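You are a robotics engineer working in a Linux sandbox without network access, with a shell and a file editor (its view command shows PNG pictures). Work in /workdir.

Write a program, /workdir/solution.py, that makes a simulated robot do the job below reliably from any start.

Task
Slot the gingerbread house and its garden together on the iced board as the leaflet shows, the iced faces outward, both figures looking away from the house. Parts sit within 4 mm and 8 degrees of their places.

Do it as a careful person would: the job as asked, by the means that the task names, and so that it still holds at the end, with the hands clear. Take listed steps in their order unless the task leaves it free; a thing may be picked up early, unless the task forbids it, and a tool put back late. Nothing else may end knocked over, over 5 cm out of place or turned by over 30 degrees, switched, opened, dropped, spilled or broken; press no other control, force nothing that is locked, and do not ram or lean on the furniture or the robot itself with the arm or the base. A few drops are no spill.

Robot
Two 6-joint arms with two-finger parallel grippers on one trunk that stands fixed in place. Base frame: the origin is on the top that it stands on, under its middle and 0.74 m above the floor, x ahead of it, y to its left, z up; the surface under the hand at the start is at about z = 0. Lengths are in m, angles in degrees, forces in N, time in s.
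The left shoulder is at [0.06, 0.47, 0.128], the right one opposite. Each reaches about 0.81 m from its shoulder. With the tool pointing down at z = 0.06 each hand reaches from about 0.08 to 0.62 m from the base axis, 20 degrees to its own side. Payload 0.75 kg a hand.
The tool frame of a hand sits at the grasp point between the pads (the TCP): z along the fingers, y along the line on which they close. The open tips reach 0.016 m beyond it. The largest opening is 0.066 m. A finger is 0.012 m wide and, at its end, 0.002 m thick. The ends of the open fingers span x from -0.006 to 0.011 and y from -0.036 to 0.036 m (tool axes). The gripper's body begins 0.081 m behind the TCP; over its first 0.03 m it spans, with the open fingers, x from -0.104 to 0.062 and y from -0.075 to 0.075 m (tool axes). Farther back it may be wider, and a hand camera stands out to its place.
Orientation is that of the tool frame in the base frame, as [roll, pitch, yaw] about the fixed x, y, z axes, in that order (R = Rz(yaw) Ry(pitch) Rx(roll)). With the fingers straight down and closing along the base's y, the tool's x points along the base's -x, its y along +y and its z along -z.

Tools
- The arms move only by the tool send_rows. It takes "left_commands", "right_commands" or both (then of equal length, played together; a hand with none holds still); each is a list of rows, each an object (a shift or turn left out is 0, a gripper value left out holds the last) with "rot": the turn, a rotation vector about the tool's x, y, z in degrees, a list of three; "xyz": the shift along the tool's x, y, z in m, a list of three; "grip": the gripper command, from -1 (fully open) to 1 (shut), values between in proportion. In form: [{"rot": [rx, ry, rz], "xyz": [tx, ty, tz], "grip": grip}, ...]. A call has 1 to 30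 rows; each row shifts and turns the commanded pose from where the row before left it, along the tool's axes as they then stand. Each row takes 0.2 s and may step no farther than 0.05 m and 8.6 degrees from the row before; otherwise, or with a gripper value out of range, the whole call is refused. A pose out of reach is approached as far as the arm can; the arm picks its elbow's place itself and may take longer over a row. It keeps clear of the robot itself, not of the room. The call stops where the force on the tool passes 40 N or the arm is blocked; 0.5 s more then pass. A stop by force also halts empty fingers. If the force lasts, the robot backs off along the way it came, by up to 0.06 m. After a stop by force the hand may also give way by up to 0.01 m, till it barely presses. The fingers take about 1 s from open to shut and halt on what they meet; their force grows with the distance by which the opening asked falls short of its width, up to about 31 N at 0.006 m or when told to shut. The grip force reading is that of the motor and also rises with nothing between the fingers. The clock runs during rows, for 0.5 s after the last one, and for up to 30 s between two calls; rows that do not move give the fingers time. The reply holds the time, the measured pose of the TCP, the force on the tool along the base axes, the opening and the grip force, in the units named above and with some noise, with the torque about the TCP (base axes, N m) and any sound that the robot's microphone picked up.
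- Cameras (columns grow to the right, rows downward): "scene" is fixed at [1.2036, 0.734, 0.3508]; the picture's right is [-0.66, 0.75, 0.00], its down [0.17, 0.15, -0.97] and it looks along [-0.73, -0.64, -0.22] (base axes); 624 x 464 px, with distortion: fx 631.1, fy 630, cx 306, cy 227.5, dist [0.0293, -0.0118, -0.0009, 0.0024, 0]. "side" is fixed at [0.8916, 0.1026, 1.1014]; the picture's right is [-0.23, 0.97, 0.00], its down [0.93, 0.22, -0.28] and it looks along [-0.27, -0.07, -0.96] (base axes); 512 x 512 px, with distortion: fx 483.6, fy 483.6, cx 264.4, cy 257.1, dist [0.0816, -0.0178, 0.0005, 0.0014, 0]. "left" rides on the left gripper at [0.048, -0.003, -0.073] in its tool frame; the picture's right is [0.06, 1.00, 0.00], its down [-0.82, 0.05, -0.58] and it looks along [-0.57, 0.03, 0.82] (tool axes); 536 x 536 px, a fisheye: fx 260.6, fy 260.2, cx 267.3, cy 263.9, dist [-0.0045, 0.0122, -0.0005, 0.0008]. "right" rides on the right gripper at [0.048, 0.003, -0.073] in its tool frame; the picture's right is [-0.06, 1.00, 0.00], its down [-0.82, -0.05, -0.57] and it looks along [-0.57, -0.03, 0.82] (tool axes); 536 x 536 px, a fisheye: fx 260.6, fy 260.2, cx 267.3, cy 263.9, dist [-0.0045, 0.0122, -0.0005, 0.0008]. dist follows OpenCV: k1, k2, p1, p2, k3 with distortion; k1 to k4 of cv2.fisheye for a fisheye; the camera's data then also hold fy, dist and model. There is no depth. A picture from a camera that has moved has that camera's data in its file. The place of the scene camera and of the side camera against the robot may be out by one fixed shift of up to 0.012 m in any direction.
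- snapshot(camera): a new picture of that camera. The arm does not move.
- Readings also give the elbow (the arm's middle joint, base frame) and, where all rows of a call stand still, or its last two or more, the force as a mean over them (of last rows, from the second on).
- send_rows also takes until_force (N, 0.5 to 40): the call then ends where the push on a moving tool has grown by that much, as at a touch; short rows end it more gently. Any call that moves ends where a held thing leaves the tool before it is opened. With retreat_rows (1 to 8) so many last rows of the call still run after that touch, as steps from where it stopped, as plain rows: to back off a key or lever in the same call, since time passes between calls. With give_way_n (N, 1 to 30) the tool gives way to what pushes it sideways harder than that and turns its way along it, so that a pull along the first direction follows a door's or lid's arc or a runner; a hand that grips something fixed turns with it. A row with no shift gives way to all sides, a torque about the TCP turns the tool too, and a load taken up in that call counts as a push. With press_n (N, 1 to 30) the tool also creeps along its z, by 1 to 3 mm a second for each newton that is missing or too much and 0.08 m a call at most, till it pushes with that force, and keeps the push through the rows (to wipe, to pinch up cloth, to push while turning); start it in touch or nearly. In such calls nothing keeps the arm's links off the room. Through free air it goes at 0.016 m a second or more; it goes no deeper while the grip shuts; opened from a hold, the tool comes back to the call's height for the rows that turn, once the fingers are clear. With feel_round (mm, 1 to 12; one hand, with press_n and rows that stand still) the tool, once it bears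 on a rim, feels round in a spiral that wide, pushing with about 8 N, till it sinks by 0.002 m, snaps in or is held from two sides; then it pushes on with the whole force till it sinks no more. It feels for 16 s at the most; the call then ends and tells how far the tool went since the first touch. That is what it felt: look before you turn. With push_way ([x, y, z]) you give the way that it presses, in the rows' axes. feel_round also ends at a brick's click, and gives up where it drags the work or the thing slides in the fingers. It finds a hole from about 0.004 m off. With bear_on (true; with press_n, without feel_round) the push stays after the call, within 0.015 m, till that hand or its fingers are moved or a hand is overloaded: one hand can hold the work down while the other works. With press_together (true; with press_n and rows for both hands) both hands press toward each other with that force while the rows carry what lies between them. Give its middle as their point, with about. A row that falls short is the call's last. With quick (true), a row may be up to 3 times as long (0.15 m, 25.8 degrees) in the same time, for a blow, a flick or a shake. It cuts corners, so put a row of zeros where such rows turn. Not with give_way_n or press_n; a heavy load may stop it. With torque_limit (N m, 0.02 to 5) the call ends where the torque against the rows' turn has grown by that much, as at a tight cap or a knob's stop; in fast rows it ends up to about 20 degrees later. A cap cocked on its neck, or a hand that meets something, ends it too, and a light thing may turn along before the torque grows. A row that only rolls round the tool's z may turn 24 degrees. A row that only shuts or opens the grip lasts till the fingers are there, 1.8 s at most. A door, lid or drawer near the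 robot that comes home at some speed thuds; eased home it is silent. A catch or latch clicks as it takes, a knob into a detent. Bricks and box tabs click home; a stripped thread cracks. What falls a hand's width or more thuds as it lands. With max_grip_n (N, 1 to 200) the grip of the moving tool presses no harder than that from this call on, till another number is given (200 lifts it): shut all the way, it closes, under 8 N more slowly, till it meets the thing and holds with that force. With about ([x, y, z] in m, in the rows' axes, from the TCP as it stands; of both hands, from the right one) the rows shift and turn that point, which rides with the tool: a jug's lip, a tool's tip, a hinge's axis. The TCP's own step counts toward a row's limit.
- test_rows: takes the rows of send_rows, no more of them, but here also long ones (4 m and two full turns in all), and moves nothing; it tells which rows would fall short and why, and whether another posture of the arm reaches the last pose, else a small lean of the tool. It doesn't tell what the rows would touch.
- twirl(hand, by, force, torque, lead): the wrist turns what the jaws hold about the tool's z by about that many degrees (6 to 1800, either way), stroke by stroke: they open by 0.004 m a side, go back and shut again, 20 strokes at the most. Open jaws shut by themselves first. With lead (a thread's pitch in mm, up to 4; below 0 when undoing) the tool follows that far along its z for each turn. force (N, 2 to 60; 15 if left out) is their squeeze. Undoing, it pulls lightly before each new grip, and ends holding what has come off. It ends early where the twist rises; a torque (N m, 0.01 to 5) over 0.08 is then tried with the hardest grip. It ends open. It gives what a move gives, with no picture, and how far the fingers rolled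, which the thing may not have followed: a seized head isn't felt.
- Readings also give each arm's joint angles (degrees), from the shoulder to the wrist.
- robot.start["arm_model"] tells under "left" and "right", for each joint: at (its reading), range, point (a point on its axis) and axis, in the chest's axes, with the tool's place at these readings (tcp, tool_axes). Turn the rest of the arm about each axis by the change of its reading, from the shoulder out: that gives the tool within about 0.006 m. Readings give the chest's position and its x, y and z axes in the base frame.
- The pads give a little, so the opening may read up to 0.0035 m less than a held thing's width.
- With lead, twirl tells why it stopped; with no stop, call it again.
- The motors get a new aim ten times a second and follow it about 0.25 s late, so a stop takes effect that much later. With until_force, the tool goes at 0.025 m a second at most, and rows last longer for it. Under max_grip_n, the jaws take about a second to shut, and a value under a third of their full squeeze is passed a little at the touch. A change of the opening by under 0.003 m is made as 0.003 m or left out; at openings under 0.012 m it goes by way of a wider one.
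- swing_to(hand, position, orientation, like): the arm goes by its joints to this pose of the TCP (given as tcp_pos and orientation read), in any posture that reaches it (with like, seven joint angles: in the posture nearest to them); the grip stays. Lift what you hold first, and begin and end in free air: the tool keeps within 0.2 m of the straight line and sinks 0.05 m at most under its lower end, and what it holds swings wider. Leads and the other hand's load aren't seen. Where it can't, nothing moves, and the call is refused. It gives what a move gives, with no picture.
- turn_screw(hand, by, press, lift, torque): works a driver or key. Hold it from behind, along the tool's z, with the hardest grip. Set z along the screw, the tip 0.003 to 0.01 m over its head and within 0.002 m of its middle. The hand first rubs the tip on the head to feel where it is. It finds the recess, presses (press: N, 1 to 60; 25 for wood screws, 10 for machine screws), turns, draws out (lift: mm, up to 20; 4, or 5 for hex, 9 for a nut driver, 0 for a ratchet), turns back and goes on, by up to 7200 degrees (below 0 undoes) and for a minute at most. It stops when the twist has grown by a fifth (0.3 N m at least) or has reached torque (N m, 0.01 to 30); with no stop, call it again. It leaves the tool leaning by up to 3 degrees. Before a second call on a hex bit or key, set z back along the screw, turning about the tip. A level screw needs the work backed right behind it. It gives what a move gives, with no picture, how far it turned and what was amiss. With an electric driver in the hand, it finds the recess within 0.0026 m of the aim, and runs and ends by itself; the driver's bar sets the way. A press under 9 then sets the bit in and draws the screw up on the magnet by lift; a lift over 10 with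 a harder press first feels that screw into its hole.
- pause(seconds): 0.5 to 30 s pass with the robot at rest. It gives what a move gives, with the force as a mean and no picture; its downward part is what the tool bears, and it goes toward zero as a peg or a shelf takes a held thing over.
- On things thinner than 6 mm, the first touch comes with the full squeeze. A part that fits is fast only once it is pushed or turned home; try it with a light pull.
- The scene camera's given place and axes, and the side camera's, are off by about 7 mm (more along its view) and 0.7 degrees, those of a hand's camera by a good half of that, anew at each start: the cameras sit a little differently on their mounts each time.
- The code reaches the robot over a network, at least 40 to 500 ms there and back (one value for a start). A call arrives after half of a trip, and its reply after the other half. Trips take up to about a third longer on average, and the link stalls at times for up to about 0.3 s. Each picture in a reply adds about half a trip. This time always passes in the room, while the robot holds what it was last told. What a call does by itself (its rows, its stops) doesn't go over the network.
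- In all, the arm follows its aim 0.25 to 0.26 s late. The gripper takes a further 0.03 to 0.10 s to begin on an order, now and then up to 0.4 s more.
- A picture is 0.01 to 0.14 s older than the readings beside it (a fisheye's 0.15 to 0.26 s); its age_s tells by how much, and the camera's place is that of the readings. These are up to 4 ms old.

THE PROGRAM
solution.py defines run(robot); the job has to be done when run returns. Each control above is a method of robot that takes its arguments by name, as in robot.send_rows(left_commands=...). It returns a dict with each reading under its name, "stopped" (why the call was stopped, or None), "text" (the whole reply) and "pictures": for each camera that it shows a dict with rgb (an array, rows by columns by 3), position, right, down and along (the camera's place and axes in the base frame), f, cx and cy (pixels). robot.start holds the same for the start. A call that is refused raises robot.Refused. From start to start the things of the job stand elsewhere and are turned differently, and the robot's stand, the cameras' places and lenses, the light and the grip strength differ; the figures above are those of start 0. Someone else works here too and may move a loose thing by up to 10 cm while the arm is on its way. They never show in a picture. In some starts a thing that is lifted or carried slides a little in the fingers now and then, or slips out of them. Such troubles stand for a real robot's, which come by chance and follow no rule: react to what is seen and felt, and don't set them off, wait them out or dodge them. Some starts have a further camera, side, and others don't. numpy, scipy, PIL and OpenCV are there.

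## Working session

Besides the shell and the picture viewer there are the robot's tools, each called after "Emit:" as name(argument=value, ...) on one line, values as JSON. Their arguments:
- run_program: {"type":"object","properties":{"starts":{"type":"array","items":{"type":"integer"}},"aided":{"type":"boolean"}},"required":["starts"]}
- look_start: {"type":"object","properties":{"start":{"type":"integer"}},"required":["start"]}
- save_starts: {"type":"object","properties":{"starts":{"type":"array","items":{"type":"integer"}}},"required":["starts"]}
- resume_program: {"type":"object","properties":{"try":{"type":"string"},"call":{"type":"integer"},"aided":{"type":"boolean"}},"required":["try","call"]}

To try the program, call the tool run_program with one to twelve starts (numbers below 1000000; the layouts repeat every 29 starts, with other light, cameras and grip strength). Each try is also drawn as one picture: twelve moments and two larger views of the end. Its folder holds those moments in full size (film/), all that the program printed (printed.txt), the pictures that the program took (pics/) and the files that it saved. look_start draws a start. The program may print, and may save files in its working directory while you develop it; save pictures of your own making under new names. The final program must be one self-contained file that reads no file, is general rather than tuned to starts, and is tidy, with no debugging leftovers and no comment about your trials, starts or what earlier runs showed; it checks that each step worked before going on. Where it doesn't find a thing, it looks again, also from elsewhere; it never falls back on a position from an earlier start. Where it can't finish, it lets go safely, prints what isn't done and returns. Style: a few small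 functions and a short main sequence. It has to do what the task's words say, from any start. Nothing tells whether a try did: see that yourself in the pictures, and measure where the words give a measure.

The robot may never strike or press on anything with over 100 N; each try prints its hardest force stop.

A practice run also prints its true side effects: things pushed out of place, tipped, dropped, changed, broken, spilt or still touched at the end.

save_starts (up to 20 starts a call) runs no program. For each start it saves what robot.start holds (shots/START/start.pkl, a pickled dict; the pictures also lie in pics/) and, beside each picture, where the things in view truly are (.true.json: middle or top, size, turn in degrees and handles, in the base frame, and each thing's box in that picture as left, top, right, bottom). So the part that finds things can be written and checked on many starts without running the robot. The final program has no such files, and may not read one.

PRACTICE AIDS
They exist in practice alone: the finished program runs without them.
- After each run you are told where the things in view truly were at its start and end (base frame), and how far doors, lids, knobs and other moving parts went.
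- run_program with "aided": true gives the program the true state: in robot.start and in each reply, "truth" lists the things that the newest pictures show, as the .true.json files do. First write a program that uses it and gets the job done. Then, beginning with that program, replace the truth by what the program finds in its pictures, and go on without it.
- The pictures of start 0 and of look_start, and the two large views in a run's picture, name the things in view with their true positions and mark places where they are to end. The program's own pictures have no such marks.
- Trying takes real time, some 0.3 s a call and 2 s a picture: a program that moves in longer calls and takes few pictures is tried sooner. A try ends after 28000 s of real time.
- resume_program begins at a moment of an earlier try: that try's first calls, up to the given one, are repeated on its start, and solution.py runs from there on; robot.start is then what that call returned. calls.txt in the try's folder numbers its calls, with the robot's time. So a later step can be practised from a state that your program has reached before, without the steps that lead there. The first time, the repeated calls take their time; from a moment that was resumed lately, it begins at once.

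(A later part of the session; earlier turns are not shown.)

```bash
cd /workdir; ls; wc -l src/*.py
```

```text
__pycache__
an10.py
an15.py
an15b.py
an16.py
an16b.py
an20.py
an8.py
build.sh
cal0.py
core.py
dbg.py
dev.py
ed.py
ef.py
fake.py
fk.sh
lg.sh
pics
plot.py
rs.py
runs
shots
show.py
showt.py
sol_dev.py
sol_house.py
sol_res.py
sol_tab.py
solution.py
src
st.py
start0
t1.py
t10.py
t11.py
t12.py
t13.py
t14.py
t15.py
t16.py
t17.py
t18.py
t19.py
t2.py
t20.py
t21.py
t22.py
t23.py
t24.py
t25.py
t26.py
t27.py
t28.py
t29.py
t3.py
t4.py
t5.py
t6.py
t7.py
t8.py
t9.py
tr.py
vt.py
w
  188 src/p1_math.py
  189 src/p2_kit.py
  173 src/p3_belief.py
  295 src/p4_vision.py
  368 src/p5_plan.py
  132 src/p6_arm.py
  150 src/p7_job.py
  352 src/p8_work.py
   30 src/p9_main.py
 1877 total
```

```bash
cd /workdir; cat src/p1*.py src/p2*.py
```

```text
"""Builds the gingerbread house and its garden on the iced board, in the leaflet's order.

The hand cameras match edge models of the kit to their pictures. One Kalman filter holds the pose of
every thing and the errors of both arms, so each picture also calibrates the arm that took it. Every
pick and every fit is planned free of collisions, felt home with a light touch and checked by eye.
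"""
import functools

import cv2
import numpy as np
from scipy.spatial.distance import cdist
from scipy.spatial.transform import Rotation

MM, DEG = 1e-3, np.pi / 180
EX, EY, EZ = np.eye(3)
RNG = np.random.default_rng(0)


class Trouble(Exception):
    """A step did not work out; the caller looks again and retries."""


class Barred(Trouble):
    """No free way was found; nothing has moved."""


class Missing(Trouble):
    def __init__(self, thing):
        super().__init__(f"the {thing.kind} is not seen where it should be")
        self.thing = thing


# ---------------------------------------------------------------- poses

def unit(v):
    return v / (np.linalg.norm(v, axis=-1, keepdims=True) + 1e-12)


def shift(v):
    pose = np.eye(4)
    pose[:3, 3] = v
    return pose


def turn(vector, about=(0, 0, 0)):
    pose = np.eye(4)
    pose[:3, :3] = cv2.Rodrigues(np.asarray(vector, float))[0]
    pose[:3, 3] = about - pose[:3, :3] @ about
    return pose


def at(x=0., y=0., z=0., yaw=0., pitch=0., roll=0.):
    """A pose from millimetres and degrees."""
    return shift(np.array([x, y, z]) * MM) @ turn(EZ * yaw * DEG) @ turn(EY * pitch * DEG) @ turn(EX * roll * DEG)


def aimed(origin, z, y):
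    """The frame with this z axis whose y axis lies nearest to the given one."""
    pose, z = shift(origin), unit(z)
    y = unit(y - z * (y @ z))
    pose[:3, :3] = np.c_[np.cross(y, z), y, z]
    return pose


def inverse(pose):
    result = np.eye(4)
    result[:3, :3] = pose[:3, :3].T
    result[:3, 3] = -pose[:3, 3] @ pose[:3, :3]
    return result


def apply(pose, points):
    return points @ pose[:3, :3].T + pose[:3, 3]


def from_twist(twist):
    return shift(twist[:3]) @ turn(twist[3:])


def to_twist(pose):
    return np.r_[pose[:3, 3], Rotation.from_matrix(pose[:3, :3]).as_rotvec()]


def adjoint(pose):
    result = np.zeros((6, 6))
    result[:3, :3] = result[3:, 3:] = pose[:3, :3]
    result[:3, 3:] = np.cross(pose[:3, 3], pose[:3, :3].T).T
    return result


def gap(a, b):
    """Distance and angle between two poses."""
    twist = to_twist(inverse(a) @ b)
    return np.linalg.norm(twist[:3]), np.linalg.norm(twist[3:])


def blend(a, b, share):
    return a @ from_twist(to_twist(inverse(a) @ b) * share)


def heading(pose):
    return np.arctan2(pose[1, 0], pose[0, 0])


def wrap(angle):
    return (angle + np.pi) % (2 * np.pi) - np.pi


def sigmas(x, y, z, rx, ry, rz):
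    """Standard deviations of a pose from millimetres and degrees."""
    return np.array([x * MM, y * MM, z * MM, rx * DEG, ry * DEG, rz * DEG])


# ---------------------------------------------------------------- kinematics

UPPER_ARM, FOREARM, HAND = np.array([0.05955, 0, 0.3]), 0.3, 0.1998
JOINT_AXES = (2, 1, 1, 2, 1, 2)
LOW, HIGH = np.array([[-120, -70, 24, -130, 14, -165], [120, 67, 150, 130, 116, 165]]) * DEG


def chain(shoulder, q):
    """Tool poses, joint axes and points on these axes for joint angles of shape (..., 6)."""
    frame, axes, frames = np.eye(3), [], []
    for joint, axis in enumerate(JOINT_AXES):
        i, j = (axis + 1) % 3, (axis + 2) % 3
        step = np.zeros(q.shape[:-1] + (3, 3))
        step[..., axis, axis] = 1
        step[..., i, i] = step[..., j, j] = np.cos(q[..., joint])
        step[..., j, i] = np.sin(q[..., joint])
        step[..., i, j] = -step[..., j, i]
        frame = frame @ step
        frames.append(frame)
        axes.append(frame[..., axis])
    elbow = shoulder + frames[1] @ UPPER_ARM
    wrist = elbow + FOREARM * frames[2][..., 2]
    tool = np.zeros(q.shape[:-1] + (4, 4))
    tool[..., :3, :3], tool[..., :3, 3], tool[..., 3, 3] = frame, wrist + HAND * frame[..., 2], 1
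    base = shoulder + 0 * elbow
    return tool, np.stack(axes, -2), np.stack([base, base, elbow, wrist, wrist, wrist], -2)


def joint_angles(shoulder, tool):
    """Joint angles, elbow up and wrist bent down, for tool poses (..., 4, 4); NaN out of reach."""
    wrist = tool[..., :3, 3] - HAND * tool[..., :3, 2] - shoulder
    out, up = np.hypot(wrist[..., 0], wrist[..., 1]), wrist[..., 2]
    upper, crook = np.linalg.norm(UPPER_ARM), np.arctan2(UPPER_ARM[0], UPPER_ARM[2])
    cosine = (out ** 2 + up ** 2 - upper ** 2 - FOREARM ** 2) / (2 * upper * FOREARM)
    bend = np.where(np.abs(cosine) <= 1, np.arccos(np.clip(cosine, -1, 1)), np.nan)
    q = np.zeros(out.shape + (6,))
    q[..., 0] = np.arctan2(wrist[..., 1], wrist[..., 0])
    q[..., 1] = np.arctan2(out, up) - np.arctan2(FOREARM * np.sin(bend), upper + FOREARM * cosine) - crook
    q[..., 2] = bend + crook
    rest = np.swapaxes(chain(shoulder, q)[0][..., :3, :3], -1, -2) @ tool[..., :3, :3]
    q[..., 3] = np.arctan2(rest[..., 1, 2], rest[..., 0, 2])
    q[..., 4] = np.arccos(np.clip(rest[..., 2, 2], -1, 1))
    q[..., 5] = np.arctan2(rest[..., 2, 1], -rest[..., 2, 0])
    return q


def within_limits(q):
    return ((q > LOW) & (q < HIGH)).all(-1)


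def gravity_torques(tool, axes, points):
    """What the weight of the links puts on each joint, in N m."""
    masses = ((1.0, (points[1] + points[2]) / 2, 1), (0.9, (points[2] + points[3]) / 2, 2),
              (0.9, apply(tool, np.array([-0.02, 0, -0.1])), 5))
    return sum(9.81 * mass * np.sum(np.cross(EZ, centre - points) * axes, 1) * (np.arange(6) <= last)
               for mass, centre, last in masses)


def hand_spheres():
    """Rows of x, y, z and radius that fill the shut gripper, and the way each moves as it opens."""
    rows = []
    for depth in (1.3, 4, 7.5, 11.5, 16.5, 22.5, 30, 38, 47, 57, 68, 80):
        radius = min(1 + 0.24 * depth, 15.5)
        low, high = -2 - 0.384 * min(depth, 66) + radius, 8.5 + 0.33 * min(depth, 66) - radius
        for x in np.linspace(low, high, int(np.ceil((high - low) / (1.4 * radius))) + 1):
            rows += [(x, side * radius, 16 - depth, radius, side) for side in (-1, 1)]
    rows += [(x, y, -91, 19, 0) for x in (-14, 18) for y in (-66, -40, -13, 13, 40, 66)]
    rows += [(54, 0, -86, 17, 0), (-80, 0, -116, 35, 0), (-45, 0, -116, 35, 0)]
    rows += [(0, 0, z, 43, 0) for z in (-128, -165, -200)]
    rows = np.array(rows)
    return rows[:, :4] * MM, rows[:, 4]


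HAND_SPHERES, JAW_SIDES = hand_spheres()
LINK_RADII = np.array([45, 45, 45, 45, 45, 48, 30, 27, 27, 32, 45, 45]) * MM


# ---------------------------------------------------------------- shapes (outlines in mm)

ANY, WOOD, BISCUIT, GREEN, CHOCOLATE, WHITE, SUGAR, RED, YELLOW, DARK = range(10)
FLAT, NOWHERE = at(roll=-90), at(z=-2000)


def box(x0, x1, z0, z1, corner=0.):
    if not corner:
        return np.array([(x0, z0), (x1, z0), (x1, z1), (x0, z1)], float)
    centres = box(x0 + corner, x1 - corner, z0 + corner, z1 - corner)
    return np.vstack([arc(x, z, corner, 180 + 90 * i, 270 + 90 * i, 4) for i, (x, z) in enumerate(centres)])


def arc(x, z, radius, start, end, count):
    angles = np.linspace(start, end, count) * DEG
    return np.c_[x + radius * np.cos(angles), z + radius * np.sin(angles)]


def disc(x, z, radius):
    return arc(x, z, radius, 0, 337.5, 16)


def mirrored(*pieces):
    """A symmetric outline from its right half, given from the bottom up."""
    half = np.vstack(pieces)
    return np.vstack([half, half[half[:, 0] > 1e-6][::-1] * (-1, 1)])


def tab(half_width):
    return [(half_width - 1.5, -10), (half_width, -8.5), (half_width, 0)]


def dots(colour, radius, *places):
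    return [(colour, disc(side * x, z, radius)) for x, z in places for side in ((1, -1) if x else (1,))]


class Slab:
    """Outlines in the x-z plane of a frame, thickened along its y; the -y face may carry patches of colour.

    The first outline runs anticlockwise and holes run clockwise.
    """

    def __init__(self, outlines, colour, thickness=6., patches=(), both=False, rim=None, frame=np.eye(4)):
        self.half, self.colour, self.both, self.frame = thickness * MM / 2, colour, both, frame
        self.rim = colour if rim is None else rim
        outlines = [ring * MM for ring in outlines]
        patches = [(shade, ring * MM) for shade, ring in patches]
        self.starts = np.vstack(outlines)
        self.sides = np.vstack([np.roll(ring, -1, 0) - ring for ring in outlines])
        low, high = self.starts.min(0), self.starts.max(0)
        self.centre = np.insert((low + high) / 2, 1, 0)
        self.extent = np.insert((high - low) / 2, 1, self.half)
        self.size = (high - low).max()
        self.paint(outlines, patches, low - 12 * MM, high + 12 * MM)
        self.trace(outlines, patches)

    def paint(self, outlines, patches, low, high):
        """Rasters of the colour and of the signed distance from the outline."""
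        self.low, self.high, self.cell = low, high, max(0.2 * MM, self.size / 700)
        self.colours = np.zeros(np.ceil((high - low) / self.cell).astype(int)[::-1] + 2, np.uint8)
        for shade, rings in [(self.colour, outlines)] + [(shade, [ring]) for shade, ring in patches]:
            cv2.fillPoly(self.colours, [np.int32((ring - low) / self.cell * 16) for ring in rings], shade, shift=4)
        inside = np.uint8(self.colours > 0)
        self.distances = self.cell * (cv2.distanceTransform(1 - inside, cv2.DIST_L2, 5)
                                      - cv2.distanceTransform(inside, cv2.DIST_L2, 5))

    def trace(self, outlines, patches):
        """Points on all edges, each with its tangent and the normals of the two faces that meet there."""
        spacing, rows = np.clip(self.size / 50, 1.2 * MM, 4 * MM), []
        for ring, is_patch in [(ring, False) for ring in outlines] + [(ring, True) for _, ring in patches]:
            corners = np.insert(ring, 1, 0, 1)
            sides = np.roll(corners, -1, 0) - corners
            normals = np.cross(EY, unit(sides))
            lengths = np.linalg.norm(sides, axis=1)
            ends = np.cumsum(lengths)
            along = np.arange(spacing / 2, ends[-1], spacing)
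            k = np.searchsorted(ends, along)
            points = corners[k] + sides[k] * (1 - (ends[k] - along) / lengths[k])[:, None]
            for face in (-EY,) if is_patch and not self.both else (-EY, EY):
                rows.append(np.stack([points + face * self.half, unit(sides[k]), face + 0 * points,
                                      normals[k] * (not is_patch)], 1))
            before = np.roll(normals, 1, 0)
            convex = (np.sum(before * unit(sides), 1) < -0.02) & (not is_patch)
            count = int(np.ceil(2 * self.half / spacing))
            for y in (np.arange(count) + 0.5) / count * 2 - 1:
                rows.append(np.stack([corners + EY * y * self.half, EY + 0 * corners, before, normals], 1)[convex])
        self.edges = np.vstack(rows)

    def lookup(self, raster, flat):
        cells = ((np.clip(flat, self.low, self.high) - self.low) / self.cell + 0.5).astype(int)
        return raster[cells[..., 1], cells[..., 0]]

    def distance(self, points):
        """Signed distance of points in the slab's frame."""
        flat = points[..., ::2]
        across = np.maximum(self.lookup(self.distances, flat),
                            np.linalg.norm(np.maximum(np.abs(points - self.centre) - self.extent, 0)[..., ::2], axis=-1)
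                            - np.all((flat > self.low) & (flat < self.high), -1))
        through = np.abs(points[..., 1]) - self.half
        return np.where((across > 0) & (through > 0), np.hypot(across, through), np.maximum(across, through))

    def hit(self, origin, rays):
        """Range and colour at which rays from one origin meet the slab; the range is infinite at a miss."""
        ranges, colours = np.full(len(rays), np.inf), np.zeros(len(rays), int)
        with np.errstate(divide="ignore", invalid="ignore"):
            walls = (self.centre + self.extent * np.array([-1.001, 1.001])[:, None, None] - origin) / rays
            enter, leave = np.maximum(walls.min(0).max(1), 0), walls.max(0).min(1)
            k = np.flatnonzero(enter < leave)
            colour = self.lookup(self.colours, (origin + rays[k] * enter[k, None])[:, ::2])
            on_face = (colour > 0) & (walls.min(0).argmax(1)[k] == 1)
            ranges[k[on_face]] = enter[k[on_face]]
            colours[k[on_face]] = colour[on_face] if self.both or origin[1] < 0 else self.colour
            k = k[~on_face]
            way, start = rays[k][:, None, ::2], self.starts - origin[::2]
            scale = way[..., 0] * self.sides[:, 1] - way[..., 1] * self.sides[:, 0]
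            far = (start[:, 0] * self.sides[:, 1] - start[:, 1] * self.sides[:, 0]) / scale
            share = (start[:, 0] * way[..., 1] - start[:, 1] * way[..., 0]) / scale
            met = (share >= 0) & (share <= 1) & (far >= enter[k, None]) & (far <= leave[k, None])
        ranges[k], colours[k] = np.where(met, far, np.inf).min(1, initial=np.inf), self.rim
        return ranges, colours


def gable(doorway, patches):
    down, out = np.array([np.cos(PITCH * DEG), -np.sin(PITCH * DEG)]), np.array([np.sin(PITCH * DEG), np.cos(PITCH * DEG)])
    peg = [(0, APEX) + down * (ROOF_DROP + s) + out * h
           for s, h in ((10, 0), (10, 9.5), (8.5, 11), (-8.5, 11), (-10, 9.5), (-10, 0))]
    notch = [(36.7, 0), (38.2, 1.5), (38.2, 29), (45.8, 29), (45.8, 1.5), (47.3, 0), (56, 0), (56, 52)]
    return [Slab([mirrored(*doorway, notch, peg, [(0, APEX)])], BISCUIT, patches=patches + dots(YELLOW, 6, (0, 69)))]


PITCH, APEX, ROOF_DROP = 40, 99, 43
BOUGHS = [(26, 0), (26, 3), (12.5, 22), (20.3, 22), (20.3, 23.5), (10.4, 41.3), (15, 41.3)]
BOARD_SLOTS = [(42, 30, 6.8, 41), (0, -12, 17, 6.8), (108, 60, 25, 6.8), (36, -62, 17, 6.8), (95, -90, 31, 6.8)]
SHAPES = {
    "board": [Slab([box(-140, 140, -110, 110, 12)], WHITE, 18, rim=ANY, frame=at(z=-9) @ FLAT, patches=[
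        (DARK, box(side * x - a / 2, side * x + a / 2, y - b / 2, y + b / 2))
        for x, y, a, b in BOARD_SLOTS for side in ((1, -1) if x else (1,))] + dots(DARK, 2.3, (108, -25)))],
    "rack": [Slab([box(-110, 110, -140, 140, 10)], WOOD, 20, frame=at(z=-10) @ FLAT)],
    "leaflet": [Slab([box(-215, 215, 0, 303)], WHITE, 3, rim=ANY, frame=at(roll=-30) @ at(y=1.5))],
    "wall": [Slab([mirrored(tab(20), [(56, 0), (56, 56), (47.3, 56), (45.8, 54.5), (45.8, 28), (38.2, 28),
                                      (38.2, 54.5), (36.7, 56)])], BISCUIT, patches=dots(RED, 3, (8, 8), (24, 8)))],
    "door": [Slab([mirrored(tab(8), [(12, 0)], arc(0, 28, 12, 0, 90, 5))], CHOCOLATE)],
    "door gable": gable([arc(0, 28, 13.5, 90, 0, 5), [(13.5, 0)]], dots(GREEN, 3, (27.5, 20), (27.5, 33.5), (27.5, 47))),
    "window gable": gable([], []),
    "roof": [Slab([box(-62, 62, -42, 42), box(37.5, 46.5, -11.5, 11.5)[::-1], box(-46.5, -37.5, -11.5, 11.5)[::-1]],
                  BISCUIT, patches=dots(YELLOW, 4.3, (55, 0)) + dots(RED, 4, (18, 11), (18, -11))
                  + dots(GREEN, 4, (0, 11), (0, -11)))],
    "chimney": [Slab([mirrored([(0, 10), (12.5, 0), (15, 0), (15, 30)])], BISCUIT, 23), Slab([box(-16, 16, 30, 33)], SUGAR, 26)],
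    "lower tree": [Slab([mirrored(tab(12), BOUGHS, [(9.7, 54), (5.2, 54), (3.7, 52.5), (3.7, 26)])], GREEN)],
    "upper tree": [Slab([mirrored([(3.7, 27), (3.7, 1.5), (5.2, 0)], BOUGHS, [(0, 78)])], GREEN)],
    "lollipop": [Slab([disc(0, 0, 10)], RED, 0.2, both=True), Slab([box(-2, 2, -50, -9)], SUGAR, 0.2, both=True)],
    "snowman": [Slab([mirrored(tab(8), [(13, 0), (13, 2), (10.5, 2.3)], arc(0, 13, 15, -30, 60, 4),
                               arc(0, 35, 10, -54, 90, 5))], SUGAR, patches=dots(RED, 2, (0, 34)))],
    "man": [Slab([mirrored(tab(8), [(11.5, 0), (7, 17.6), (7, 25)], arc(13.5, 29.5, 4.5, -90, 90, 5), [(4, 35)],
                           arc(0, 42.5, 8.5, -45, 90, 5))], BISCUIT)],
    "fence": [Slab([mirrored(tab(15), [(32, 0), (32, 24), (24, 32), (16, 24), (8, 32), (0, 24)])], BISCUIT)],
}

# Where the parts stand in each rack, whose frame lies at the middle of its top.
RACKS = {
    "right": [("wall", at(-40, -55)), ("wall", at(-40, 0)), ("door", at(70, -110)),
              ("door gable", at(-40, 55, -12)), ("window gable", at(-40, 110, -12)),
              ("lower tree", at(75, -55)), ("lower tree", at(75, 0)),
              ("upper tree", at(75, 55, -12)), ("upper tree", at(75, 110, -12))],
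    "left": [("roof", at(-35, 35, 30)), ("roof", at(-35, 100, 30)), ("chimney", at(70, -106)),
             ("snowman", at(0, -110)), ("man", at(-70, -110)), ("fence", at(-50, -40)), ("fence", at(50, -40))],
}

# Slots in which a part can wait: those of its kind and, for small parts, the long ones.
RACK_SLOTS = {side: {kind: [local for other, local in parts if other == kind] for kind, _ in parts} for side, parts in RACKS.items()}
for small in ("door", "lower tree", "snowman", "man", "fence"):
    RACK_SLOTS["left"][small] = [at(-35, 35), at(-35, 100)] + RACK_SLOTS["left"].get(small, [])
    RACK_SLOTS["right"][small] = [at(-40, -55), at(-40, 0)] + RACK_SLOTS["right"].get(small, [])


def roof_place(side):
    return at(0, 30, APEX, yaw=90 * side) @ at(roll=PITCH - 90) @ at(y=-3, z=-ROOF_DROP - 1)


# The leaflet's steps: the kind of part and its pose on the board, whose candy path leads along -y.
STEPS = [("wall", at(42, 30, yaw=90)), ("wall", at(-42, 30, yaw=-90)), ("door", at(0, -12)),
         ("door gable", at(0, -12)), ("window gable", at(0, 72, yaw=180)),
         ("roof", roof_place(1)), ("roof", roof_place(-1)), ("chimney", at(0, 30, 96.8)),
         ("lower tree", at(108, 60)), ("lower tree", at(-108, 60)),
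         ("upper tree", at(108, 60, yaw=90)), ("upper tree", at(-108, 60, yaw=90)),
         ("lollipop", at(108, -25, 38)), ("lollipop", at(-108, -25, 38)),
         ("snowman", at(36, -62)), ("man", at(-36, -62)), ("fence", at(95, -90)), ("fence", at(-95, -90))]
```

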